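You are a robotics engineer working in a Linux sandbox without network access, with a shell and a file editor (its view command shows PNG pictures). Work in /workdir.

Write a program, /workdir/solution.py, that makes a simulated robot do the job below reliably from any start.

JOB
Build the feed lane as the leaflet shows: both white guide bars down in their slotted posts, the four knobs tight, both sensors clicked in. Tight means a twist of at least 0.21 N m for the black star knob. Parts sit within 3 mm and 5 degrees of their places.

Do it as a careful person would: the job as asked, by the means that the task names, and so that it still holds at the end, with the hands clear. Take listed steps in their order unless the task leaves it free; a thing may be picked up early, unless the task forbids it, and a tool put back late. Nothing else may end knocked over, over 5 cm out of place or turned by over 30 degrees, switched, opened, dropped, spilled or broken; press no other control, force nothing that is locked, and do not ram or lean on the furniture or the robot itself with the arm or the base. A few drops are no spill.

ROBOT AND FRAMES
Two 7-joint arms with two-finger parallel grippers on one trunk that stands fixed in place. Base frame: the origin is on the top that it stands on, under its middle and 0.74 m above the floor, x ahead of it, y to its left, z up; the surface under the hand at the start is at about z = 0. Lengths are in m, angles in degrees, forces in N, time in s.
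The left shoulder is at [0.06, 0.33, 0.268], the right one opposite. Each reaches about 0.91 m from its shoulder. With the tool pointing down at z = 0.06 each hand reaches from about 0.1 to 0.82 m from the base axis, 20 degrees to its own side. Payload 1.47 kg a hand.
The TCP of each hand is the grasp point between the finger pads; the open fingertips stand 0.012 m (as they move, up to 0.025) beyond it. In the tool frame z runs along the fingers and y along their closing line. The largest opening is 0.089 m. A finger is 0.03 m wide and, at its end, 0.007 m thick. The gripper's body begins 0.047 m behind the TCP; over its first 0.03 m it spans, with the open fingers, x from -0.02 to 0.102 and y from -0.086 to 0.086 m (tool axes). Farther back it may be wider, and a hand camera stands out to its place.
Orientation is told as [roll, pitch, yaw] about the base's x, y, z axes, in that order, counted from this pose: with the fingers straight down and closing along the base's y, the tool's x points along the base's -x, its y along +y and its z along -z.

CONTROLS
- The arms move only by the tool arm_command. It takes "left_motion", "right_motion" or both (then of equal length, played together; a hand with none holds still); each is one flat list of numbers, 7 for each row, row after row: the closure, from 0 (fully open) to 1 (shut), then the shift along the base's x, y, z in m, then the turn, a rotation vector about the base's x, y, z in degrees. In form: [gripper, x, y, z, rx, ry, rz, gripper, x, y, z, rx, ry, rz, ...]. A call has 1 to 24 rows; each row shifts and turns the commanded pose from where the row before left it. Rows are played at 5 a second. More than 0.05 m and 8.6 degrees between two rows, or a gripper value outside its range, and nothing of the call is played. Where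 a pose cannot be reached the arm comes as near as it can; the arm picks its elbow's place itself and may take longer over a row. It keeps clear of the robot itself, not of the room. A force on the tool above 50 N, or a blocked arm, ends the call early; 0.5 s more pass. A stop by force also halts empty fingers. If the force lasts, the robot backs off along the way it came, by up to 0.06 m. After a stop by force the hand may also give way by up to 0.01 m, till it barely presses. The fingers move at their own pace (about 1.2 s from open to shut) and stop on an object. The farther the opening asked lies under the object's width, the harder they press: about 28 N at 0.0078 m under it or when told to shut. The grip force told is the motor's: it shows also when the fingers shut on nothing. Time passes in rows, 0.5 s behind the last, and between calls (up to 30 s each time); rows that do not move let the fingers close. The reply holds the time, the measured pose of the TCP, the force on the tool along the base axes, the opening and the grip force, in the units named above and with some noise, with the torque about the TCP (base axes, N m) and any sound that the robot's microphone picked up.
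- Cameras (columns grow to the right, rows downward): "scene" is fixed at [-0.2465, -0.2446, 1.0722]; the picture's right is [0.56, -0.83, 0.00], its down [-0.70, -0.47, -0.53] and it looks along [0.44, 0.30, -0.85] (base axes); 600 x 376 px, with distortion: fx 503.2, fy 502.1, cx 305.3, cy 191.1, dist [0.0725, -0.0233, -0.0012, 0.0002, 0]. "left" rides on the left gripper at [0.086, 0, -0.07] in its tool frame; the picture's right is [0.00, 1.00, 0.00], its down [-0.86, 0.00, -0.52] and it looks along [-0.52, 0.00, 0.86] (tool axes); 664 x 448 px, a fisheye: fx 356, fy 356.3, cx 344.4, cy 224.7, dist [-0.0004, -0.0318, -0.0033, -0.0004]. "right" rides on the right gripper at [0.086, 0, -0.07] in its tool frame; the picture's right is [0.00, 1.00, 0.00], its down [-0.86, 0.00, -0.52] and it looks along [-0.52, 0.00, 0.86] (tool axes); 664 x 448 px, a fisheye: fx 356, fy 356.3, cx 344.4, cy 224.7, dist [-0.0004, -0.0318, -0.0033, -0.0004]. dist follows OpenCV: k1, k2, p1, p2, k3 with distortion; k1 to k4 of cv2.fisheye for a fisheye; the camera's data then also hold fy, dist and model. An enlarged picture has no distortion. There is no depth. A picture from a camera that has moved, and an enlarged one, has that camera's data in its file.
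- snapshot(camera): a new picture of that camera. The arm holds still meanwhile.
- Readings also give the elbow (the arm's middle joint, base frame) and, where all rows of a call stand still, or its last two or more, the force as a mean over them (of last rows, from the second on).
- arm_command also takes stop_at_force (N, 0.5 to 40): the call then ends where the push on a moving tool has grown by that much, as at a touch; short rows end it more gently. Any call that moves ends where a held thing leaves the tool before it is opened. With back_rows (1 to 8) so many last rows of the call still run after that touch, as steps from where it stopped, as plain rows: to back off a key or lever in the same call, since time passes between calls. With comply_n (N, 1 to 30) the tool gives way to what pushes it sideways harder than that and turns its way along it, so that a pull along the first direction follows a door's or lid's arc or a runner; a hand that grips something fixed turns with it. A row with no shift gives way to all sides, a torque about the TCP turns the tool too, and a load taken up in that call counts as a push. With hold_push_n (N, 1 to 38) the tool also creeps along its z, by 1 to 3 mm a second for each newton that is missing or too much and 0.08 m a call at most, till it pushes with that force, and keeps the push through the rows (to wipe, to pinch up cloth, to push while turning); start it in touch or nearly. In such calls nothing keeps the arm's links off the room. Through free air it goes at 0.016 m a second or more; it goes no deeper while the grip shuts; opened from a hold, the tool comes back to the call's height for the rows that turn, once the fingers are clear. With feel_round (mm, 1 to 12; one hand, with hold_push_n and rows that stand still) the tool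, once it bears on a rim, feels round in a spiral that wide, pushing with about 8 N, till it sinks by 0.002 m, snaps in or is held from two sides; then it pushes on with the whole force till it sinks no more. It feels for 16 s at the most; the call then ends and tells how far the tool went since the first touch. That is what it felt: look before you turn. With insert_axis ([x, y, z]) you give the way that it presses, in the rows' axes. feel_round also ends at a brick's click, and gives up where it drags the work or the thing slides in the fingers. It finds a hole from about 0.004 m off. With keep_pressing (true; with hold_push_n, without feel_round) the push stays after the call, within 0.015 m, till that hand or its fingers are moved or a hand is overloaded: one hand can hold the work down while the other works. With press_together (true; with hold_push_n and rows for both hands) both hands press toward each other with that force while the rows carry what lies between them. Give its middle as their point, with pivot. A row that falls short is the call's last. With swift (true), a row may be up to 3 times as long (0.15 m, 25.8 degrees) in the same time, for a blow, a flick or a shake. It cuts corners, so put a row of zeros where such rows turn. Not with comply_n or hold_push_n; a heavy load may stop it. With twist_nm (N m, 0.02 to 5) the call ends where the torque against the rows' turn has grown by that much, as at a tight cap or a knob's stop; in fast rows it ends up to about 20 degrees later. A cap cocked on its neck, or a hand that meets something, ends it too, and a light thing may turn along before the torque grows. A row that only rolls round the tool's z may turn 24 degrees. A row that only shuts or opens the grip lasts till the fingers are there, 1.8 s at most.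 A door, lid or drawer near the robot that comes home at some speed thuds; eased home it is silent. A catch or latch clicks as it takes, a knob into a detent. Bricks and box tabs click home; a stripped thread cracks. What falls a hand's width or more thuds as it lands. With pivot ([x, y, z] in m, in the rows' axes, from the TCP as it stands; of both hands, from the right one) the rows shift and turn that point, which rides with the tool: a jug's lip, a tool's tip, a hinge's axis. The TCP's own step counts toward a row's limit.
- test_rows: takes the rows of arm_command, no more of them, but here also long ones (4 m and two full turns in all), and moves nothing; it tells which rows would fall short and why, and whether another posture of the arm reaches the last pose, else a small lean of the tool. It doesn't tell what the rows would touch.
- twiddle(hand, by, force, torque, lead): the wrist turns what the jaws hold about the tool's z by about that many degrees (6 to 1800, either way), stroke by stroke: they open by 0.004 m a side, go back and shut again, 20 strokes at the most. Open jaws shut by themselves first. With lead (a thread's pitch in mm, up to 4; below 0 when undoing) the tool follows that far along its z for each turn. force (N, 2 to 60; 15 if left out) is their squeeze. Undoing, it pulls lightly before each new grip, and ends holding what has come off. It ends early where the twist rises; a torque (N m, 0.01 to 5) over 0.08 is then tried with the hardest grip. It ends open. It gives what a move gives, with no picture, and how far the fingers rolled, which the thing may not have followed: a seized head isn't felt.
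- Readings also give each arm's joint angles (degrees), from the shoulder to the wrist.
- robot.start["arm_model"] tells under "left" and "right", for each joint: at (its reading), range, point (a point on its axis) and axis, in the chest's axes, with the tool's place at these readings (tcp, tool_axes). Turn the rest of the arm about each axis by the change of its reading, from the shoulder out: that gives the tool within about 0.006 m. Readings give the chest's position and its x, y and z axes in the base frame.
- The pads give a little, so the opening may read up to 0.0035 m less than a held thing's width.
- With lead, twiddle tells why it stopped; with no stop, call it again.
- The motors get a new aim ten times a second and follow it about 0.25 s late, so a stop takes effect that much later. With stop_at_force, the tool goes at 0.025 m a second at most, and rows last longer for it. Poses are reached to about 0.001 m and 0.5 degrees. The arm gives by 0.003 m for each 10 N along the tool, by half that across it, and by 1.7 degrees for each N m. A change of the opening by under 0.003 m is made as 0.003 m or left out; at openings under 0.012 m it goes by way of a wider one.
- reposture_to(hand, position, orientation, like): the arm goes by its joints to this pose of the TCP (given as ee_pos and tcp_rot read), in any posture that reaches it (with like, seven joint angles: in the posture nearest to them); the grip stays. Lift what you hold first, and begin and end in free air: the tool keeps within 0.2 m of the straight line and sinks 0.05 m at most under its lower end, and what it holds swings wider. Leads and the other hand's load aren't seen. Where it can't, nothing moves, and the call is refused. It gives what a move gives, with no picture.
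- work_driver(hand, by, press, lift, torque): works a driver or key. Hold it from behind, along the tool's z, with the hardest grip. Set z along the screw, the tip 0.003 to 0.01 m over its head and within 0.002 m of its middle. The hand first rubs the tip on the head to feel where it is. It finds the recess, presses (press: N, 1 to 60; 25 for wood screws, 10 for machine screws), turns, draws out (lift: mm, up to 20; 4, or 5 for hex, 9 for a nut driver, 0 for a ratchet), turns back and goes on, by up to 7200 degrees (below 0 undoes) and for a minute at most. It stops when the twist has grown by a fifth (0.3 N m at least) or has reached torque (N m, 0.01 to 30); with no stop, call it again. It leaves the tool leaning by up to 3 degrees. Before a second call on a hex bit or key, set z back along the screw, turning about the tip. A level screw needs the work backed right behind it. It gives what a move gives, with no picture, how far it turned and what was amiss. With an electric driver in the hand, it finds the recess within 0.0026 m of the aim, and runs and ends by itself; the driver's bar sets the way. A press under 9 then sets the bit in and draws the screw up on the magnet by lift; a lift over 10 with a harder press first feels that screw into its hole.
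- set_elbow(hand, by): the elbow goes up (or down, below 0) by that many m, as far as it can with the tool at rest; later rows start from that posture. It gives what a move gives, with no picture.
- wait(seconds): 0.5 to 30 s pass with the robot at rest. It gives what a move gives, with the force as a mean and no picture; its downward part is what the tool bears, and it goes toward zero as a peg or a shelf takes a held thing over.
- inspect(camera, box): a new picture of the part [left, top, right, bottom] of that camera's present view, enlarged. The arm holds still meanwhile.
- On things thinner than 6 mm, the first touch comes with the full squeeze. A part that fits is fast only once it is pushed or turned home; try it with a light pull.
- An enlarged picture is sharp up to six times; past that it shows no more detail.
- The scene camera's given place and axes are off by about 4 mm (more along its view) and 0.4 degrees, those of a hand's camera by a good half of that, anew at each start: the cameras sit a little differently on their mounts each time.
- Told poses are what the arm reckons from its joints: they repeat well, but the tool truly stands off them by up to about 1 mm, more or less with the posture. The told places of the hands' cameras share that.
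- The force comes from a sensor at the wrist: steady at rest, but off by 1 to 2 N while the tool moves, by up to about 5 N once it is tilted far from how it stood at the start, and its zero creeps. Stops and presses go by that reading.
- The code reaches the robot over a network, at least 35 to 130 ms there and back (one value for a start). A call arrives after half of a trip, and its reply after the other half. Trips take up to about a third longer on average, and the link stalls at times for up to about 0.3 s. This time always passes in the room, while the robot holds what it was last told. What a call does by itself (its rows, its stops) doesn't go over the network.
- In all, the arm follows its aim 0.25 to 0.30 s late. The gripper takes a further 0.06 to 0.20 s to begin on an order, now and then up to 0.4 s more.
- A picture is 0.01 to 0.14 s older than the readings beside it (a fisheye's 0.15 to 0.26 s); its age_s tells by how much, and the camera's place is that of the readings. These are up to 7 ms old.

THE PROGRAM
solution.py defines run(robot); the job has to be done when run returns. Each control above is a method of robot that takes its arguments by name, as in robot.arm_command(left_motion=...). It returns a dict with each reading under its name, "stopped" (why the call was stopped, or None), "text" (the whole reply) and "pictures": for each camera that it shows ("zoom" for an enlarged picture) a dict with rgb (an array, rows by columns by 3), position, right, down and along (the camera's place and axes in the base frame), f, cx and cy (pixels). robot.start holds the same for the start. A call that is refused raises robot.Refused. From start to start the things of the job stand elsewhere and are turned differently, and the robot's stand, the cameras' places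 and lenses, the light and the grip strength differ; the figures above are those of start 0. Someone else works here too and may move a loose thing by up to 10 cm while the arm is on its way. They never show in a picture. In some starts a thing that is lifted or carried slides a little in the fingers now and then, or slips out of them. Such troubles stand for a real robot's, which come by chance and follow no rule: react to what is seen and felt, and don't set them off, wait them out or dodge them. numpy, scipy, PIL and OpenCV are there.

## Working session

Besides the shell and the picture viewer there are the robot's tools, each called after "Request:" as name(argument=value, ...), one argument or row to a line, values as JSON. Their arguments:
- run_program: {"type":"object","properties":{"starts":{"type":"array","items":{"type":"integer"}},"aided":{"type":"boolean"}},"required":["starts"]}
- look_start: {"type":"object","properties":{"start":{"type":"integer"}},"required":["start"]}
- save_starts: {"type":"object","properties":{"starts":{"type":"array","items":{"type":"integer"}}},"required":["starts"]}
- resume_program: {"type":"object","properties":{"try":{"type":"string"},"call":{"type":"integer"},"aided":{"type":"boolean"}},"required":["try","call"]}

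Start 0 reads:
clock: 0.0
left_ee_pos: [0.0678, 0.73, 0.3181]
left_tcp_rot: [-0.1, 0.1, 0.0]
left_wrist_force: [0.0, 0.0, 0.0]
left_torque: [0.0, 0.0, 0.0]
left_finger_gap: 0.0888
left_finger_force: 0.1
left_joint angles: [-87.6, -15.3, -1.0, 118.0, -0.3, 77.4, 91.4]
left_elbow: [0.058, 0.3031, 0.564]
right_ee_pos: [0.319, 0.0354, 0.3861]
right_tcp_rot: [0.0, -0.1, 0.0]
right_wrist_force: [0.0, 0.0, 0.0]
right_torque: [0.0, 0.0, 0.0]
right_finger_gap: 0.0888
right_finger_force: 0.0
right_joint angles: [49.3, -4.9, 5.1, 96.4, 0.3, 88.5, -125.6]
right_elbow: [0.0741, -0.307, 0.564]
chest position: [0.0002, 0.0001, 0.2679]
chest axes: [[1.0, 0.0004, 0.0], [-0.0004, 1.0, 0.0], [0.0, 0.0, 1.0]]
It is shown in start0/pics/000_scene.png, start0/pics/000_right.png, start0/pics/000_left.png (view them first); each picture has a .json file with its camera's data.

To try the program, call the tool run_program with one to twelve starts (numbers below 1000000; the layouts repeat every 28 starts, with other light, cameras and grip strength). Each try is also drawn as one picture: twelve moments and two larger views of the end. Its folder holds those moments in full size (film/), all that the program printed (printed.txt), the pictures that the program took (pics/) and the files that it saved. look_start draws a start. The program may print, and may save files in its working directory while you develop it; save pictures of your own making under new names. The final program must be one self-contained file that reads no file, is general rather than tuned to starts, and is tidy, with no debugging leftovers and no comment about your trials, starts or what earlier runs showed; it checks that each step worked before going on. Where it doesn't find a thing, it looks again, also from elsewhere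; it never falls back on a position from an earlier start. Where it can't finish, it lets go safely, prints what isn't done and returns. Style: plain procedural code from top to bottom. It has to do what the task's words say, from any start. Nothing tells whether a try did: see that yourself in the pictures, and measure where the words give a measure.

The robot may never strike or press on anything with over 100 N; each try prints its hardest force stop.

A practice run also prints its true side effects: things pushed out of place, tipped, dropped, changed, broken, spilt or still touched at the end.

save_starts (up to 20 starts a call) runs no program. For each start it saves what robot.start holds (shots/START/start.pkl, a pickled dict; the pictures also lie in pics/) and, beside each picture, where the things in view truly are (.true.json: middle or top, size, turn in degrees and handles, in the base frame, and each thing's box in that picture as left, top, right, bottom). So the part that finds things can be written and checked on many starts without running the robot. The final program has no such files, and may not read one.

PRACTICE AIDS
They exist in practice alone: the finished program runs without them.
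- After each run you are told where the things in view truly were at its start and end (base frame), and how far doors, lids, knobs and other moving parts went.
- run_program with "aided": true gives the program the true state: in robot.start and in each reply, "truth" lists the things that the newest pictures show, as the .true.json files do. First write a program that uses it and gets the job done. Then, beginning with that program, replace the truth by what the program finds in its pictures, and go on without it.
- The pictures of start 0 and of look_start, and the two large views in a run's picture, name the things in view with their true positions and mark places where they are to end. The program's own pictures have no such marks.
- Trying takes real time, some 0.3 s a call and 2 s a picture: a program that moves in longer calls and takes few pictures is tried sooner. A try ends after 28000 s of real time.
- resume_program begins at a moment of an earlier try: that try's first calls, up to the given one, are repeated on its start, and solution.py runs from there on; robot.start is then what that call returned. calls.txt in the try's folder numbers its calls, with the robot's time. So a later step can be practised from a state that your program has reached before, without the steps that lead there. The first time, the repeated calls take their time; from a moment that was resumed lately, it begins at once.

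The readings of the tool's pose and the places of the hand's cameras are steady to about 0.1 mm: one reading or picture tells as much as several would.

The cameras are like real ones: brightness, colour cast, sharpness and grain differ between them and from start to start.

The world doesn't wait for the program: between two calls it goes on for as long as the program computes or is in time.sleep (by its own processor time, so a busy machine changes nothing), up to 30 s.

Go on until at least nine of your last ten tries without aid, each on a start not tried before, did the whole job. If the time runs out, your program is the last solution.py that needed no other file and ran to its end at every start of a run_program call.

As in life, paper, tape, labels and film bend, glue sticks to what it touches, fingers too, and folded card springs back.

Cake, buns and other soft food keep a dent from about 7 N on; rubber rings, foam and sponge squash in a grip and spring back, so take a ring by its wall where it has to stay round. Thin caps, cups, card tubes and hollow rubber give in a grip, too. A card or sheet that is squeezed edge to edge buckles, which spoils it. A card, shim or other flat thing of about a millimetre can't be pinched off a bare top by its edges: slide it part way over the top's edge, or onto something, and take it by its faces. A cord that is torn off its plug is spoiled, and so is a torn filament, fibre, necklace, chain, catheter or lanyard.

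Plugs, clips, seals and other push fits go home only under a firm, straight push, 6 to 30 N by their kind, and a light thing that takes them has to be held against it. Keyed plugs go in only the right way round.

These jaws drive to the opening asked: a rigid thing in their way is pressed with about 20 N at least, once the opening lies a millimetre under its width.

```bash
cd /workdir; ls -laR . | head -50; cat start0/pics/*.json
```

```text
.:
total 16
drwxr-xr-x  4 agent agent 4096 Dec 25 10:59 .
drwxr-xr-x 22 root  root  4096 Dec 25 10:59 ..
drwxr-xr-x  2 agent agent 4096 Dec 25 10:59 pics
drwxr-xr-x  3 agent agent 4096 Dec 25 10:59 start0

./pics:
total 8
drwxr-xr-x 2 agent agent 4096 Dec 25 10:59 .
drwxr-xr-x 4 agent agent 4096 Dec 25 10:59 ..

./start0:
total 12
drwxr-xr-x 3 agent agent 4096 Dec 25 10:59 .
drwxr-xr-x 4 agent agent 4096 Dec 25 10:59 ..
drwxr-xr-x 2 agent agent 4096 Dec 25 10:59 pics

./start0/pics:
total 1212
drwxr-xr-x 2 agent agent   4096 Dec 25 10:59 .
drwxr-xr-x 3 agent agent   4096 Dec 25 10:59 ..
-rw-r--r-- 1 agent agent    274 Jan  1  1970 000_left.json
-rw-r--r-- 1 agent agent 432260 Jan  1  1970 000_left.png
-rw-r--r-- 1 agent agent    271 Jan  1  1970 000_right.json
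-rw-r--r-- 1 agent agent 423836 Jan  1  1970 000_right.png
-rw-r--r-- 1 agent agent    279 Jan  1  1970 000_scene.json
-rw-r--r-- 1 agent agent 357953 Jan  1  1970 000_scene.png
{"position": [-0.019, 0.7306, 0.3879], "right": [-0.0002, 1.0, -0.0013], "down": [0.856, 0.0008, 0.5169], "along": [0.5169, -0.0011, -0.856], "f": 356.0, "cx": 344.4, "cy": 224.7, "fy": 356.3, "dist": [-0.0004, -0.0318, -0.0033, -0.0004], "model": "fisheye", "age_s": 0.226}{"position": [0.2327, 0.036, 0.4561], "right": [-0.001, 1.0, -0.0006], "down": [0.8543, 0.0011, 0.5197], "along": [0.5197, -0.0, -0.8543], "f": 356.0, "cx": 344.4, "cy": 224.7, "fy": 356.3, "dist": [-0.0004, -0.0318, -0.0033, -0.0004], "model": "fisheye", "age_s": 0.238}{"position": [-0.2465, -0.2446, 1.0722], "right": [0.5555, -0.8315, 0.0], "down": [-0.7039, -0.4703, -0.5323], "along": [0.4426, 0.2957, -0.8466], "f": 503.2, "cx": 305.3, "cy": 191.1, "fy": 502.1, "dist": [0.0725, -0.0233, -0.0012, 0.0002, 0], "model": "radial", "age_s": 0.085}
```

View /workdir/start0/pics/000_scene.png

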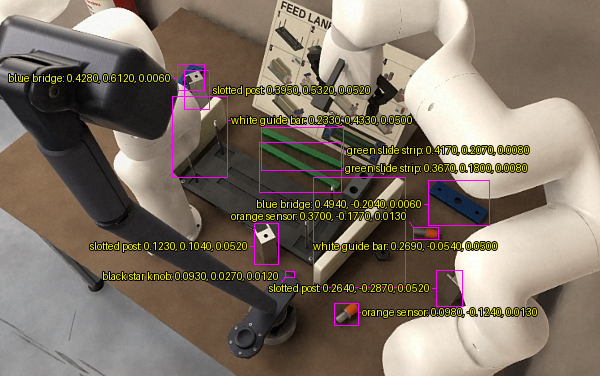

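View /workdir/start0/pics/000_right.png

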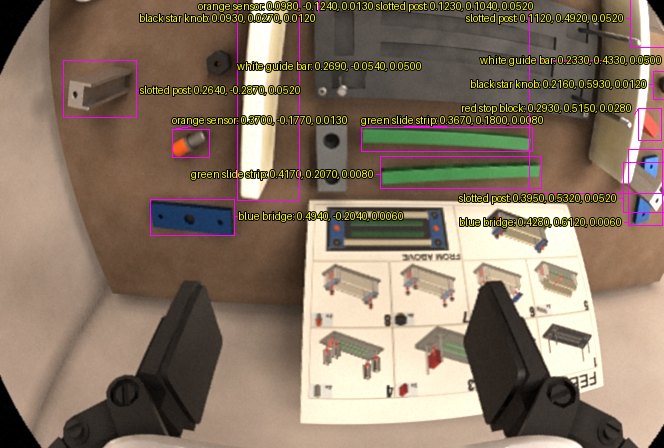

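View /workdir/start0/pics/000_left.png

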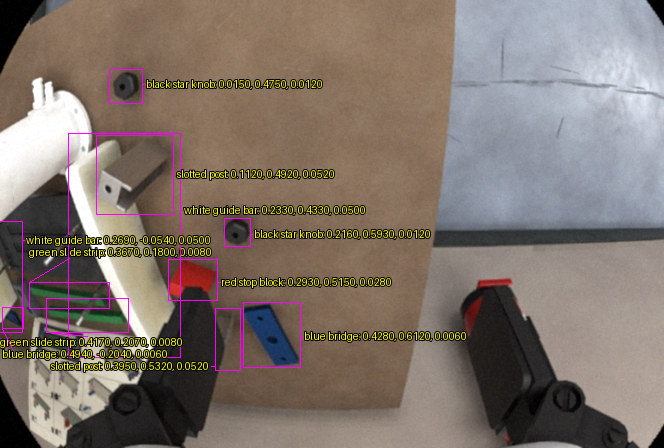

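Request:
save_starts(
  starts=[0,1,2,3,4,5,6,7,8,9,10,11,12,13],
)

```text
shots/0: start.pkl, pics/000_scene.true.json, pics/000_right.true.json, pics/000_left.true.json
shots/1: start.pkl, pics/000_scene.true.json, pics/000_right.true.json, pics/000_left.true.json
shots/2: start.pkl, pics/000_scene.true.json, pics/000_right.true.json, pics/000_left.true.json
shots/3: start.pkl, pics/000_scene.true.json, pics/000_right.true.json, pics/000_left.true.json
shots/4: start.pkl, pics/000_scene.true.json, pics/000_right.true.json, pics/000_left.true.json
shots/5: start.pkl, pics/000_scene.true.json, pics/000_right.true.json, pics/000_left.true.json
shots/6: start.pkl, pics/000_scene.true.json, pics/000_right.true.json, pics/000_left.true.json
shots/7: start.pkl, pics/000_scene.true.json, pics/000_right.true.json, pics/000_left.true.json
shots/8: start.pkl, pics/000_scene.true.json, pics/000_right.true.json, pics/000_left.true.json
shots/9: start.pkl, pics/000_scene.true.json, pics/000_right.true.json, pics/000_left.true.json
shots/10: start.pkl, pics/000_scene.true.json, pics/000_right.true.json, pics/000_left.true.json
shots/11: start.pkl, pics/000_scene.true.json, pics/000_right.true.json, pics/000_left.true.json
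shots/12: start.pkl, pics/000_scene.true.json, pics/000_right.true.json, pics/000_left.true.json
shots/13: start.pkl, pics/000_scene.true.json, pics/000_right.true.json, pics/000_left.true.json
```

Request:
look_start(
  start=1,
)

```text
clock: 0.0
left_ee_pos: [0.3916, -0.0117, 0.3883]
left_tcp_rot: [0.0, 0.0, 0.0]
left_wrist_force: [0.0, 0.0, 0.0]
left_torque: [0.0, 0.0, 0.0]
left_finger_gap: 0.0887
left_finger_force: 0.0
left_joint angles: [38.9, 0.8, 7.0, 89.6, -0.1, 89.5, -134.1]
left_elbow: [0.0999, 0.2901, 0.5599]
right_ee_pos: [0.1866, -0.7096, 0.3884]
right_tcp_rot: [0.0, 0.1, 0.2]
right_wrist_force: [0.0, 0.0, 0.0]
right_torque: [0.0, 0.0, 0.0]
right_finger_gap: 0.0887
right_finger_force: 0.0
right_joint angles: [-69.3, -13.9, -1.9, 105.1, -0.5, 88.8, 108.7]
right_elbow: [0.051, -0.3121, 0.5651]
chest position: [-0.0001, -0.0001, 0.268]
chest axes: [[1.0, 0.0, 0.0], [0.0, 1.0, 0.0], [0.0, 0.0, 1.0]]
pictures: runs/002_start1/pics/000_scene.png, runs/002_start1/pics/000_right.png, runs/002_start1/pics/000_left.png
```

```bash
nproc; free -g; python3 -c "
import sys, numpy, scipy, cv2, PIL
print(sys.version, numpy.__version__, scipy.__version__, cv2.__version__, PIL.__version__)"; pip list 2>/dev/null
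```

```text
2
               total        used        free      shared  buff/cache   available
Mem:               3           0           3           0           0           3
Swap:              0           0           0
3.13.15 (main, Aug  5 2026, 12:25:43) [GCC 15.3.0] 2.3.5 1.16.1 4.12.0 12.3.0
```

```bash
cd /workdir; ls -R shots/0 runs; python3 -c "
import pickle, json
d=pickle.load(open('shots/0/start.pkl','rb'))
for k,v in d.items():
    if k=='pictures':
        for c,p in v.items(): print(c,{a:(b if a!='rgb' else b.shape) for a,b in p.items()})
    else: print(k,repr(v))
"; cat shots/0/pics/000_right.true.json
```

```text
runs:
002_start1

runs/002_start1:
pics

runs/002_start1/pics:
000_left.json
000_left.png
000_right.json
000_right.png
000_scene.json
000_scene.png

shots/0:
pics
start.pkl

shots/0/pics:
000_left.json
000_left.png
000_left.true.json
000_right.json
000_right.png
000_right.true.json
000_scene.json
000_scene.png
000_scene.true.json
stopped None
text 'clock: 0.0\nleft_ee_pos: [0.0678, 0.73, 0.3181]\nleft_tcp_rot: [-0.1, 0.1, 0.0]\nleft_wrist_force: [0.0, 0.0, 0.0]\nleft_torque: [0.0, 0.0, 0.0]\nleft_finger_gap: 0.0888\nleft_finger_force: 0.1\nleft_joint angles: [-87.6, -15.3, -1.0, 118.0, -0.3, 77.4, 91.4]\nleft_elbow: [0.058, 0.3031, 0.564]\nright_ee_pos: [0.319, 0.0354, 0.3861]\nright_tcp_rot: [0.0, -0.1, 0.0]\nright_wrist_force: [0.0, 0.0, 0.0]\nright_torque: [0.0, 0.0, 0.0]\nright_finger_gap: 0.0888\nright_finger_force: 0.0\nright_joint angles: [49.3, -4.9, 5.1, 96.4, 0.3, 88.5, -125.6]\nright_elbow: [0.0741, -0.307, 0.564]\nchest position: [0.0002, 0.0001, 0.2679]\nchest axes: [[1.0, 0.0004, 0.0], [-0.0004, 1.0, 0.0], [0.0, 0.0, 1.0]]'
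clock 0.0
left_ee_pos [0.0678, 0.73, 0.3181]
left_tcp_rot [-0.1, 0.1, 0.0]
left_wrist_force [0.0, 0.0, 0.0]
left_torque [0.0, 0.0, 0.0]
left_finger_gap 0.0888
left_finger_force 0.1
left_joint angles [-87.6, -15.3, -1.0, 118.0, -0.3, 77.4, 91.4]
left_elbow [0.058, 0.3031, 0.564]
right_ee_pos [0.319, 0.0354, 0.3861]
right_tcp_rot [0.0, -0.1, 0.0]
right_wrist_force [0.0, 0.0, 0.0]
right_torque [0.0, 0.0, 0.0]
right_finger_gap 0.0888
right_finger_force 0.0
right_joint angles [49.3, -4.9, 5.1, 96.4, 0.3, 88.5, -125.6]
right_elbow [0.0741, -0.307, 0.564]
chest position [0.0002, 0.0001, 0.2679]
chest axes [[1.0, 0.0004, 0.0], [-0.0004, 1.0, 0.0], [0.0, 0.0, 1.0]]
scene {'position': array([-0.2465, -0.2446,  1.0722]), 'right': array([ 0.5555, -0.8315,  0.    ]), 'down': array([-0.7039, -0.4703, -0.5323]), 'along': array([ 0.4426,  0.2957, -0.8466]), 'f': 503.2, 'cx': 305.3, 'cy': 191.1, 'fy': 502.1, 'dist': array([ 0.0725, -0.0233, -0.0012,  0.0002,  0.    ]), 'model': 'radial', 'age_s': 0.085, 'rgb': (376, 600, 3)}
right {'position': array([0.2327, 0.036 , 0.4561]), 'right': array([-1.e-03,  1.e+00, -6.e-04]), 'down': array([0.8543, 0.0011, 0.5197]), 'along': array([ 0.5197, -0.    , -0.8543]), 'f': 356.0, 'cx': 344.4, 'cy': 224.7, 'fy': 356.3, 'dist': array([-0.0004, -0.0318, -0.0033, -0.0004]), 'model': 'fisheye', 'age_s': 0.238, 'rgb': (448, 664, 3)}
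left {'position': array([-0.019 ,  0.7306,  0.3879]), 'right': array([-2.0e-04,  1.0e+00, -1.3e-03]), 'down': array([8.560e-01, 8.000e-04, 5.169e-01]), 'along': array([ 0.5169, -0.0011, -0.856 ]), 'f': 356.0, 'cx': 344.4, 'cy': 224.7, 'fy': 356.3, 'dist': array([-0.0004, -0.0318, -0.0033, -0.0004]), 'model': 'fisheye', 'age_s': 0.226, 'rgb': (448, 664, 3)}
arm_model {'left': {'at': [-87.63, -15.35, -1.02, 118.02, -0.33, 77.41, 91.4], 'range': [[-175.0, 175.0], [-116.0, 118.0], [-175.0, 175.0], [-3.0, 181.0], [-175.0, 175.0], [-95.0, 178.0], [-175.0, 175.0]], 'point': [[0.06, 0.33, 0.0], [0.06, 0.33, 0.0], [0.0568, 0.2525, 0.2826], [0.058, 0.3031, 0.2965], [0.0665, 0.6542, 0.2969], [0.0665, 0.6542, 0.2969], [0.0683, 0.73, 0.1998]], 'axis': [[0.0, 0.0, -1.0], [-0.9991, 0.0414, 0.0], [0.0109, 0.2644, -0.9643], [-0.9997, 0.0243, -0.0047], [-0.0247, -0.9753, 0.2194], [-0.9997, 0.0256, 0.0009], [0.001, 0.0014, 1.0]], 'slides': [False, False, False, False, False, False, False], 'tcp': [0.0682, 0.7298, 0.05], 'tool_axes': [[-1.0, 0.0011, 0.001], [0.0011, 1.0, -0.0014], [-0.001, -0.0014, -1.0]]}, 'right': {'at': [49.26, -4.93, 5.12, 96.41, 0.31, 88.46, -125.62], 'range': [[-175.0, 175.0], [-116.0, 118.0], [-175.0, 175.0], [-3.0, 181.0], [-175.0, 175.0], [-95.0, 178.0], [-175.0, 175.0]], 'point': [[0.06, -0.33, 0.0], [0.06, -0.33, 0.0], [0.0436, -0.3491, 0.292], [0.074, -0.3066, 0.2964], [0.2743, -0.0264, 0.3649], [0.2743, -0.0264, 0.3649], [0.3188, 0.0353, 0.268]], 'axis': [[0.0, 0.0, 1.0], [-0.7577, 0.6526, 0.0], [-0.0561, -0.0652, 0.9963], [-0.8127, 0.5827, -0.0077], [0.5827, 0.8123, -0.0262], [-0.8126, 0.5828, -0.0023], [0.0023, -0.0007, -1.0]], 'slides': [False, False, False, False, False, False, False], 'tcp': [0.3191, 0.0352, 0.1182], 'tool_axes': [[-1.0, 0.0004, -0.0023],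 [0.0004, 1.0, -0.0007], [0.0023, -0.0007, -1.0]]}}
{"time_s": 0.0, "things": [{"name": "green slide strip", "centre": [0.367, 0.18, 0.008], "size": [0.24, 0.018, 0.016], "yaw": -90.0, "tilt": 0, "foot_top_z": [0.0, 0.016], "box": [361, 127, 532, 151]}, {"name": "white guide bar", "centre": [0.233, 0.433, 0.05], "size": [0.3, 0.022, 0.099], "yaw": 2.0, "tilt": 0, "foot_top_z": [0.0, 0.099], "box": [529, -68, 699, 193]}, {"name": "blue bridge", "centre": [0.428, 0.612, 0.006], "size": [0.044, 0.14, 0.012], "yaw": 104.0, "tilt": 0, "foot_top_z": [0.0, 0.012], "box": [628, 149, 662, 225]}, {"name": "green slide strip", "centre": [0.417, 0.207, 0.008], "size": [0.24, 0.018, 0.016], "yaw": -85.0, "tilt": 0, "foot_top_z": [0.0, 0.016], "box": [380, 156, 541, 188]}, {"name": "white guide bar", "centre": [0.269, -0.054, 0.05], "size": [0.3, 0.022, 0.099], "yaw": -8.0, "tilt": 0, "foot_top_z": [0.0, 0.099], "box": [237, -69, 299, 200]}, {"name": "blue bridge", "centre": [0.494, -0.204, 0.006], "size": [0.044, 0.14, 0.012], "yaw": 174.0, "tilt": 0, "foot_top_z": [0.0, 0.012], "box": [150, 199, 234, 235]}, {"name": "slotted post", "centre": [0.112, 0.492, 0.052], "size": [0.04, 0.034, 0.105], "yaw": -124.0, "tilt": 0, "foot_top_z": [0.0, 0.105], "box": [630, -12, 673, 47]}, {"name": "slotted post", "centre": [0.395, 0.532, 0.052], "size": [0.04, 0.034, 0.105], "yaw": -27.0, "tilt": 0, "foot_top_z": [0.0, 0.105], "box": [623, 162, 668, 212]}, {"name": "slotted post", "centre": [0.264, -0.287, 0.052], "size": [0.04, 0.034, 0.105], "yaw": -108.0, "tilt": 0, "foot_top_z": [0.0, 0.105], "box": [63, 60, 136, 117]}, {"name": "slotted post", "centre": [0.123, 0.104, 0.052], "size": [0.04, 0.034, 0.105], "yaw": -118.0, "tilt": 0, "foot_top_z": [0.0, 0.105], "box": [376, -89, 453, -24]}, {"name":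 "red stop block", "centre": [0.293, 0.515, 0.028], "size": [0.022, 0.054, 0.055], "yaw": 156.0, "tilt": 0, "foot_top_z": [0.0, 0.055], "box": [638, 108, 661, 140]}, {"name": "orange sensor", "centre": [0.098, -0.124, 0.013], "size": [0.026, 0.026, 0.054], "yaw": -19.0, "tilt": 91, "foot_top_z": [0.0, 0.026], "box": [198, -77, 232, -33]}, {"name": "orange sensor", "centre": [0.37, -0.177, 0.013], "size": [0.026, 0.026, 0.054], "yaw": -68.0, "tilt": 91, "foot_top_z": [0.0, 0.026], "box": [172, 129, 209, 157]}, {"name": "black star knob", "centre": [0.015, 0.475, 0.012], "size": [0.032, 0.028, 0.024], "yaw": 2.0, "tilt": 0, "foot_top_z": [0.0, 0.024]}, {"name": "black star knob", "centre": [0.216, 0.593, 0.012], "size": [0.032, 0.028, 0.024], "yaw": -120.0, "tilt": 0, "foot_top_z": [0.0, 0.024], "box": [653, 71, 675, 99]}, {"name": "black star knob", "centre": [0.093, 0.027, 0.012], "size": [0.032, 0.028, 0.024], "yaw": 155.0, "tilt": 0, "foot_top_z": [0.0, 0.024], "box": [322, -84, 352, -61]}]}
```

View /workdir/runs/002_start1/pics/000_scene.png

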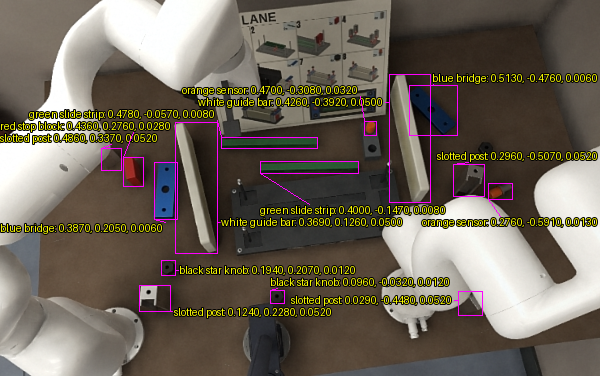

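```bash
cd /workdir; cat > solution.py <<'EOF'
import numpy as np
def run(robot):
    r = robot.inspect(camera="right", box=[290,190,620,430])
    print(r["text"])
    print({k:{a:b for a,b in v.items() if a!='rgb'} for k,v in r["pictures"].items()})
    r = robot.inspect(camera="right", box=[300,195,460,265])
    r = robot.inspect(camera="right", box=[300,255,460,400])
    r = robot.inspect(camera="right", box=[440,195,610,400])
    r = robot.inspect(camera="scene", box=[260,0,440,150])
    r = robot.inspect(camera="scene", box=[160,120,400,300])
    print([m for m in dir(robot) if not m.startswith('_')])
EOF
python3 - <<'EOF'
import cv2, numpy as np
ims=[cv2.imread(f'/workdir/shots/{i}/pics/000_scene.png') for i in range(12)]
cv2.imwrite('/workdir/pics/scenes_a.png', np.vstack([np.hstack(ims[i*3:i*3+3]) for i in range(4)]))
EOF
```

```text
(no output)
```

Request:
run_program(
  starts=[0],
  aided=true,
)

```text
start 0: the program ran to its end; ended at 0 s after 6 calls; force stops 0; side effects: none; picture: runs/003_start0/film.png
truly, at the start (base frame, m): green slide strip middle [0.367, 0.18, 0.008], turned -90.0 degrees; white guide bar middle [0.233, 0.433, 0.05], turned 2.0 degrees; blue bridge middle [0.428, 0.612, 0.006], turned 104.0 degrees; green slide strip middle [0.417, 0.207, 0.008], turned -85.0 degrees; white guide bar middle [0.269, -0.054, 0.05], turned -8.0 degrees; blue bridge middle [0.494, -0.204, 0.006], turned 174.0 degrees; slotted post middle [0.112, 0.492, 0.052], turned -124.0 degrees; slotted post middle [0.395, 0.532, 0.052], turned -27.0 degrees; slotted post middle [0.264, -0.287, 0.052], turned -108.0 degrees; slotted post middle [0.123, 0.104, 0.052], turned -118.0 degrees; red stop block middle [0.293, 0.515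, 0.028], turned 156.0 degrees; orange sensor middle [0.098, -0.124, 0.013], turned -19.0 degrees; orange sensor middle [0.37, -0.177, 0.013], turned -68.0 degrees; black star knob middle [0.015, 0.475, 0.012], turned 2.0 degrees; black star knob middle [0.216, 0.593, 0.012], turned -120.0 degrees; black star knob middle [0.093, 0.027, 0.012], turned 155.0 degrees
truly, at the end (base frame, m): green slide strip middle [0.367, 0.18, 0.008], turned -90.0 degrees; white guide bar middle [0.233, 0.433, 0.05], turned 2.0 degrees; blue bridge middle [0.428, 0.612, 0.006], turned 104.0 degrees; green slide strip middle [0.417, 0.207, 0.008], turned -85.0 degrees; white guide bar middle [0.269, -0.054, 0.05], turned -8.0 degrees; blue bridge middle [0.494, -0.204, 0.006], turned 174.0 degrees; slotted post middle [0.112, 0.492, 0.052], turned -124.0 degrees; slotted post middle [0.395, 0.532, 0.052], turned -27.0 degrees; slotted post middle [0.264, -0.287, 0.052], turned -108.0 degrees; slotted post middle [0.123, 0.104, 0.052], turned -118.0 degrees; red stop block middle [0.293, 0.515, 0.028], turned 156.0 degrees; orange sensor middle [0.098, -0.124, 0.013], turned -19.0 degrees; orange sensor middle [0.37, -0.177, 0.013], turned -68.0 degrees; black star knob middle [0.015, 0.475, 0.012], turned 2.0 degrees; black star knob middle [0.216, 0.593, 0.012], turned -120.0 degrees; black star knob middle [0.093, 0.027, 0.012], turned 155.0 degrees
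1.31 times; it has an f, cx and cy of its own
{'zoom': {'position': array([0.2326, 0.036 , 0.456 ]), 'right': array([-3.e-04,  1.e+00, -8.e-04]), 'down': array([8.544e-01, 7.000e-04, 5.195e-01]), 'along': array([ 5.195e-01, -5.000e-04, -8.544e-01]), 'f': 465.3, 'cx': 81.1, 'cy': 144.3, 'age_s': 0.232}}
['Refused', 'start']
```

View /workdir/pics/scenes_a.png

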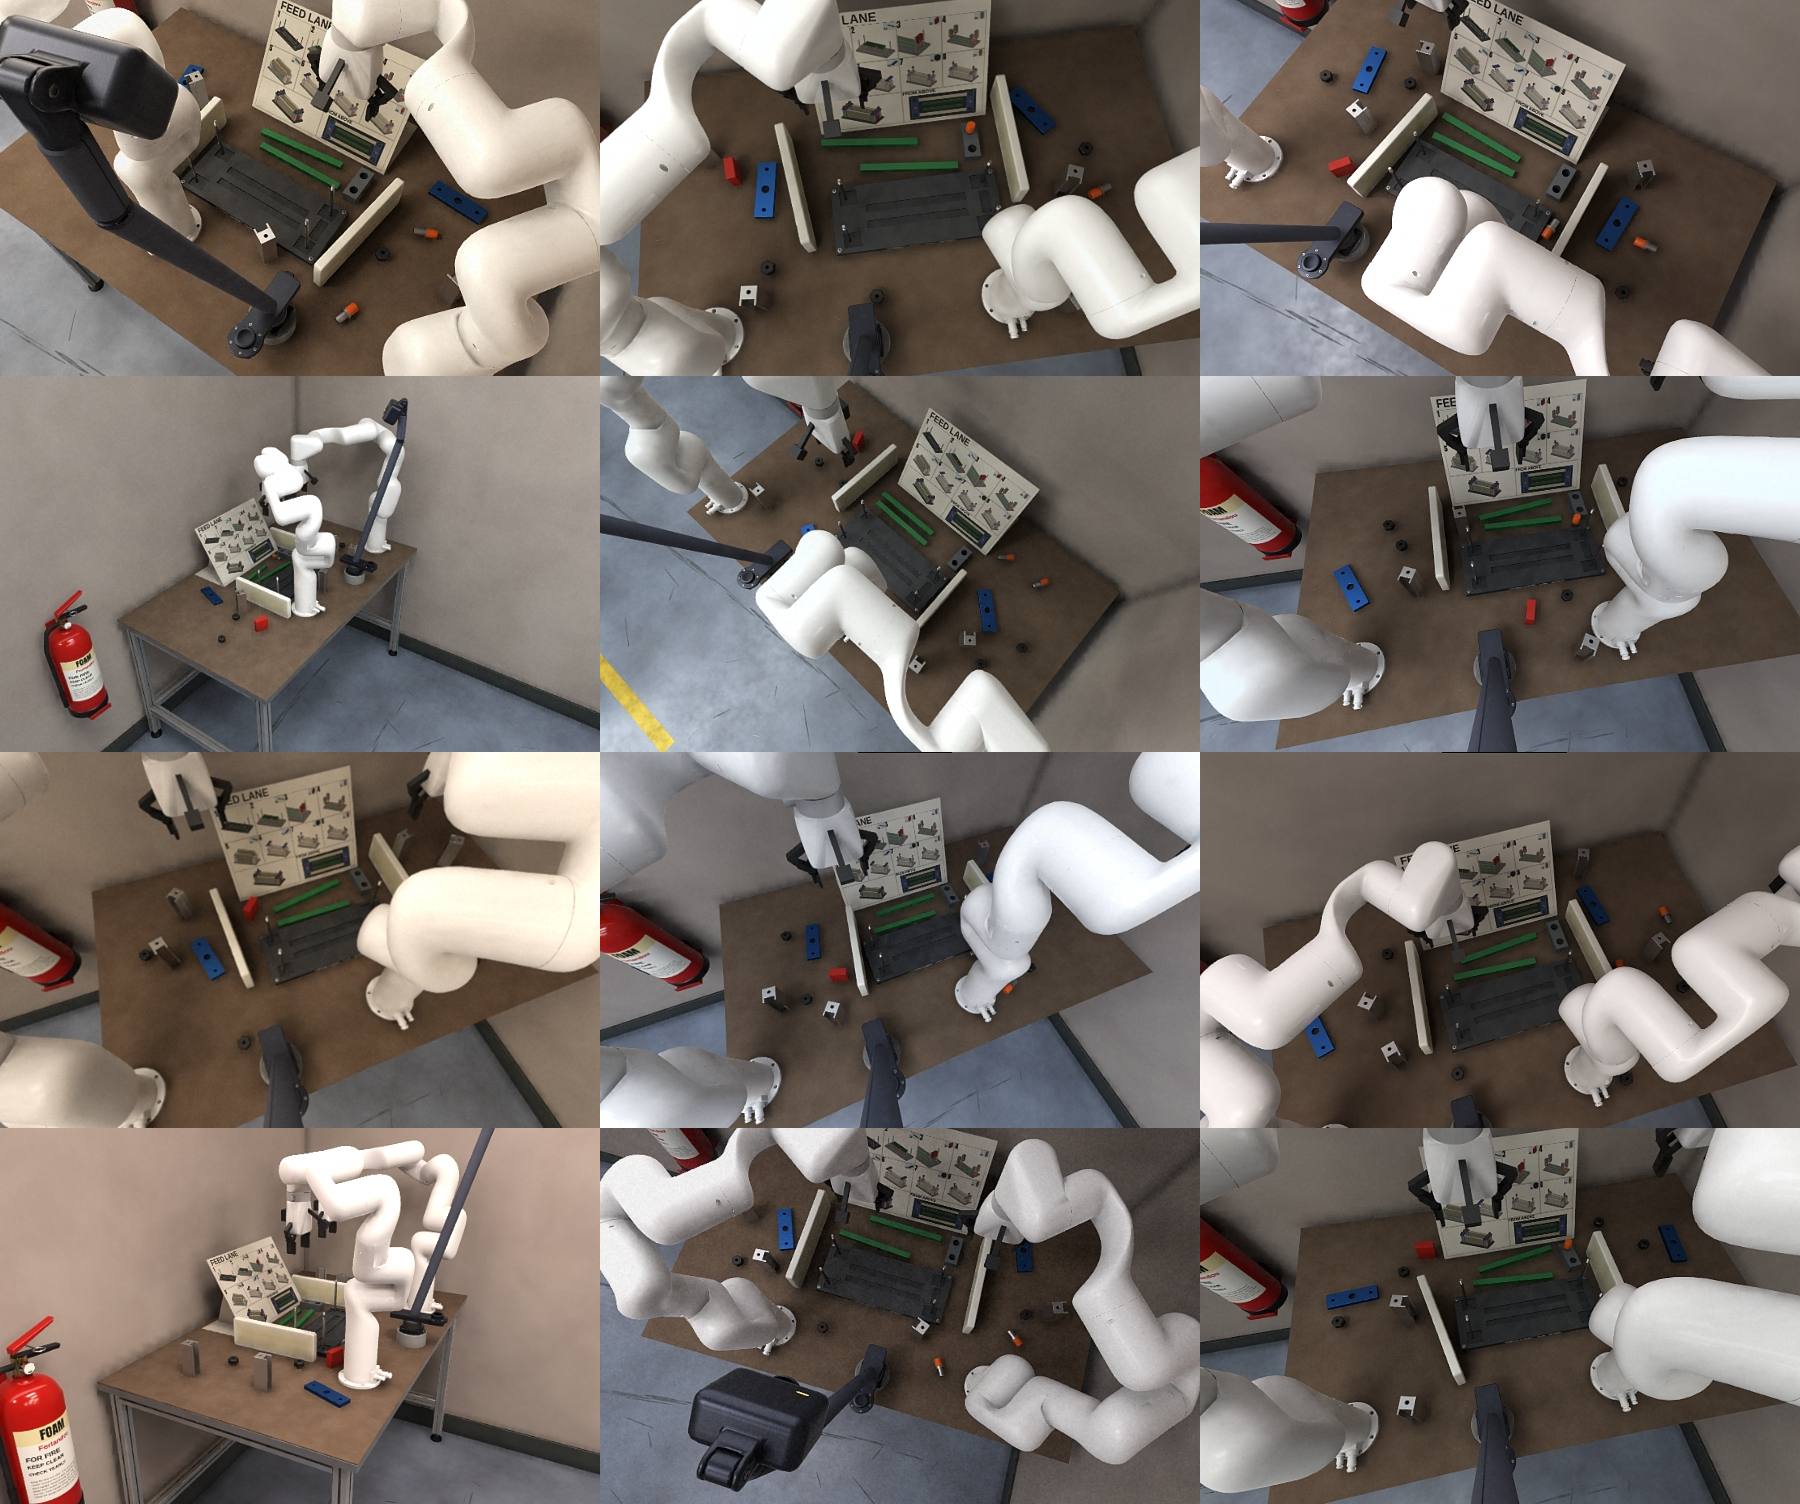

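```bash
cd /workdir; ls -R runs/003_start0; cat runs/003_start0/calls.txt; python3 - <<'EOF'
import cv2, glob
for f in sorted(glob.glob('/workdir/runs/003_start0/pics/*.png')): print(f, cv2.imread(f).shape)
EOF
```

```text
runs/003_start0:
calls.txt
film
film.png
pics
printed.txt
solution.py

runs/003_start0/film:
00_0s.png
01_0s.png
02_0s.png
03_0s.png
04_0s.png
05_0s.png
06_0s.png
07_0s.png
08_0s.png
09_0s.png
10_0s.png
11_0s.png

runs/003_start0/pics:
000_left.json
000_left.png
000_right.json
000_right.png
000_scene.json
000_scene.png
001_zoom.json
001_zoom.png
002_zoom.json
002_zoom.png
003_zoom.json
003_zoom.png
004_zoom.json
004_zoom.png
005_zoom.json
005_zoom.png
006_zoom.json
006_zoom.png
1 0.1 s inspect
2 0.1 s inspect
3 0.2 s inspect
4 0.2 s inspect
5 0.3 s inspect
6 0.4 s inspect
/workdir/runs/003_start0/pics/000_left.png (448, 664, 3)
/workdir/runs/003_start0/pics/000_right.png (448, 664, 3)
/workdir/runs/003_start0/pics/000_scene.png (376, 600, 3)
/workdir/runs/003_start0/pics/001_zoom.png (664, 664, 3)
/workdir/runs/003_start0/pics/002_zoom.png (664, 664, 3)
/workdir/runs/003_start0/pics/003_zoom.png (664, 664, 3)
/workdir/runs/003_start0/pics/004_zoom.png (664, 664, 3)
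/workdir/runs/003_start0/pics/005_zoom.png (377, 600, 3)
/workdir/runs/003_start0/pics/006_zoom.png (377, 600, 3)
```

View /workdir/runs/003_start0/film.png

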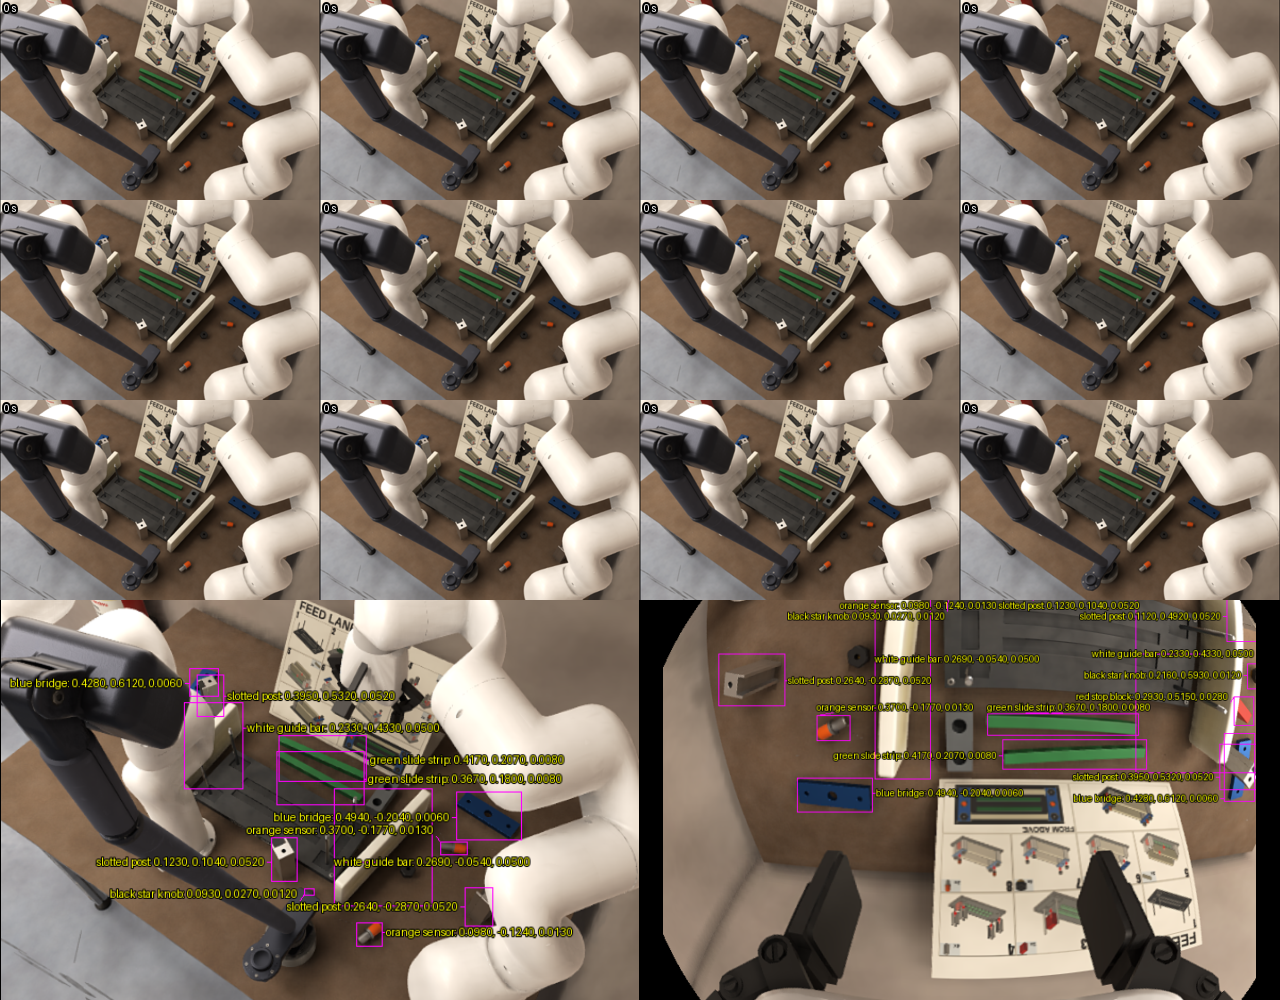

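```bash
cd /workdir; cat > explib.py <<'EOF'
import numpy as np
from scipy.spatial.transform import Rotation as Rot
R0 = np.diag([-1.,1.,-1.])
class S: pass
def init(robot):
    S.robot=robot; S.last=robot.start; S.grip={'left':0.,'right':0.}
def pose(h):
    return np.array(S.last[h+'_ee_pos']), Rot.from_euler('xyz',S.last[h+'_tcp_rot'],degrees=True)
def cmd(**k):
    r=S.robot.arm_command(**k); S.last=r; return r
def goto(h,p,rpy,g=None,step=0.045,astep=8.0,**k):
    p0,r0=pose(h); r1=Rot.from_euler('xyz',rpy,degrees=True)
    if g is not None: S.grip[h]=g
    d=np.array(p)-p0; rv=np.degrees((r1*r0.inv()).as_rotvec())
    n=int(max(1,np.ceil(np.linalg.norm(d)/step),np.ceil(np.linalg.norm(rv)/astep)))
    row=[S.grip[h]]+list(d/n)+list(rv/n)
    while n>0:
        m=min(n,24); r=cmd(**{h+'_motion':[float(x) for x in row*m]},**k); n-=m
        if r['stopped']: print('STOPPED',r['stopped']); break
    return r
def brief(h,r=None):
    r=r or S.last
    return ' '.join(f"{k[len(h)+1:]}={r[k]}" for k in r if k.startswith(h+'_') and 'elbow' not in k)
EOF
cat > e1.py <<'EOF'
def run(robot):
    init(robot)
    r=goto('right',[0.40,0.17,0.34],[0,-35,0])
    print(r['text']); print(r['pictures'].keys())
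    r=robot.snapshot(camera='right')
    print(r['text'])
    r = robot.inspect(camera="right", box=[150,0,540,300])
    for x in (170,290,410):
        for y in (10,90,170):
            r = robot.inspect(camera="right", box=[x,y,x+120,y+120])
EOF
cat explib.py e1.py > solution.py
```

```text
(no output)
```

Request:
run_program(
  starts=[0],
  aided=true,
)

```text
start 0: the program ran to its end; ended at 2 s after 12 calls; force stops 0; side effects: none; picture: runs/004_start0/film.png
truly, at the start (base frame, m): green slide strip middle [0.367, 0.18, 0.008], turned -90.0 degrees; white guide bar middle [0.233, 0.433, 0.05], turned 2.0 degrees; blue bridge middle [0.428, 0.612, 0.006], turned 104.0 degrees; green slide strip middle [0.417, 0.207, 0.008], turned -85.0 degrees; white guide bar middle [0.269, -0.054, 0.05], turned -8.0 degrees; blue bridge middle [0.494, -0.204, 0.006], turned 174.0 degrees; slotted post middle [0.112, 0.492, 0.052], turned -124.0 degrees; slotted post middle [0.395, 0.532, 0.052], turned -27.0 degrees; slotted post middle [0.264, -0.287, 0.052], turned -108.0 degrees; slotted post middle [0.123, 0.104, 0.052], turned -118.0 degrees; red stop block middle [0.293, 0.515, 0.028], turned 156.0 degrees; orange sensor middle [0.098, -0.124, 0.013], turned -19.0 degrees; orange sensor middle [0.37, -0.177, 0.013], turned -68.0 degrees; black star knob middle [0.015, 0.475, 0.012], turned 2.0 degrees; black star knob middle [0.216, 0.593, 0.012], turned -120.0 degrees; black star knob middle [0.093, 0.027, 0.012], turned 155.0 degrees
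truly, at the end (base frame, m): green slide strip middle [0.367, 0.18, 0.008], turned -90.0 degrees; white guide bar middle [0.233, 0.433, 0.05], turned 2.0 degrees; blue bridge middle [0.428, 0.612, 0.006], turned 104.0 degrees; green slide strip middle [0.417, 0.207, 0.008], turned -85.0 degrees; white guide bar middle [0.269, -0.054, 0.05], turned -8.0 degrees; blue bridge middle [0.494, -0.204, 0.006], turned 174.0 degrees; slotted post middle [0.112, 0.492, 0.052], turned -124.0 degrees; slotted post middle [0.395, 0.532, 0.052], turned -27.0 degrees; slotted post middle [0.123, 0.104, 0.052], turned -118.0 degrees; red stop block middle [0.293, 0.515, 0.028], turned 156.0 degrees; orange sensor middle [0.098, -0.124, 0.013], turned -19.0 degrees; orange sensor middle [0.37, -0.177, 0.013], turned -68.0 degrees; black star knob middle [0.015, 0.475, 0.012], turned 2.0 degrees; black star knob middle [0.216, 0.593, 0.012], turned -120.0 degrees; black star knob middle [0.093, 0.027, 0.012], turned 155.0 degrees; black star knob middle [0.264, -0.121, 0.012], turned -178.0 degrees
clock: 1.8
left_ee_pos: [0.068, 0.7302, 0.3181]
left_tcp_rot: [-0.1, 0.1, 0.0]
left_wrist_force: [-0.1, 0.0, -0.1]
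left_torque: [0.01, -0.02, 0.0]
left_finger_gap: 0.0888
left_finger_force: 0.1
left_joint angles: [-87.6, -15.3, -1.0, 118.0, -0.3, 77.4, 91.4]
left_elbow: [0.058, 0.3031, 0.564]
right_ee_pos: [0.3995, 0.1702, 0.3404]
right_tcp_rot: [-0.1, -35.0, 0.2]
right_wrist_force: [0.0, -0.1, -0.3]
right_torque: [0.01, -0.04, 0.01]
right_finger_gap: 0.0888
right_finger_force: 0.0
right_joint angles: [56.6, 12.4, 11.3, 91.8, -38.1, 66.0, -100.0]
right_elbow: [0.1141, -0.23, 0.5429]
right joints allow a turn about the tool's z of: [280.0, -70.0]
chest position: [0.0002, 0.0001, 0.2679]
chest axes: [[1.0, 0.0001, 0.0], [-0.0001, 1.0, 0.0], [0.0, 0.0, 1.0]]
dict_keys([])
taken
```

```bash
cd /workdir; ls runs/004_start0/pics; python3 - <<'EOF'
import cv2, numpy as np
d='/workdir/runs/004_start0/pics/'
import glob
fs=sorted(glob.glob(d+'*zoom.png'))
a=cv2.imread(sorted(glob.glob(d+'*right.png'))[-1])
z=cv2.imread(fs[0])
cv2.imwrite('/workdir/pics/leaf0.png', cv2.resize(z[::-1,::-1],None,fx=2,fy=2,interpolation=cv2.INTER_CUBIC))
ims=[cv2.imread(f) for f in fs[1:]]
M=np.hstack([np.vstack(ims[i*3:i*3+3]) for i in range(3)])
cv2.imwrite('/workdir/pics/leaf1.png', M[::-1,::-1])
EOF
```

```text
000_left.json
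000_left.png
000_right.json
000_right.png
000_scene.json
000_scene.png
002_right.json
002_right.png
003_zoom.json
003_zoom.png
004_zoom.json
004_zoom.png
005_zoom.json
005_zoom.png
006_zoom.json
006_zoom.png
007_zoom.json
007_zoom.png
008_zoom.json
008_zoom.png
009_zoom.json
009_zoom.png
010_zoom.json
010_zoom.png
011_zoom.json
011_zoom.png
012_zoom.json
012_zoom.png
```

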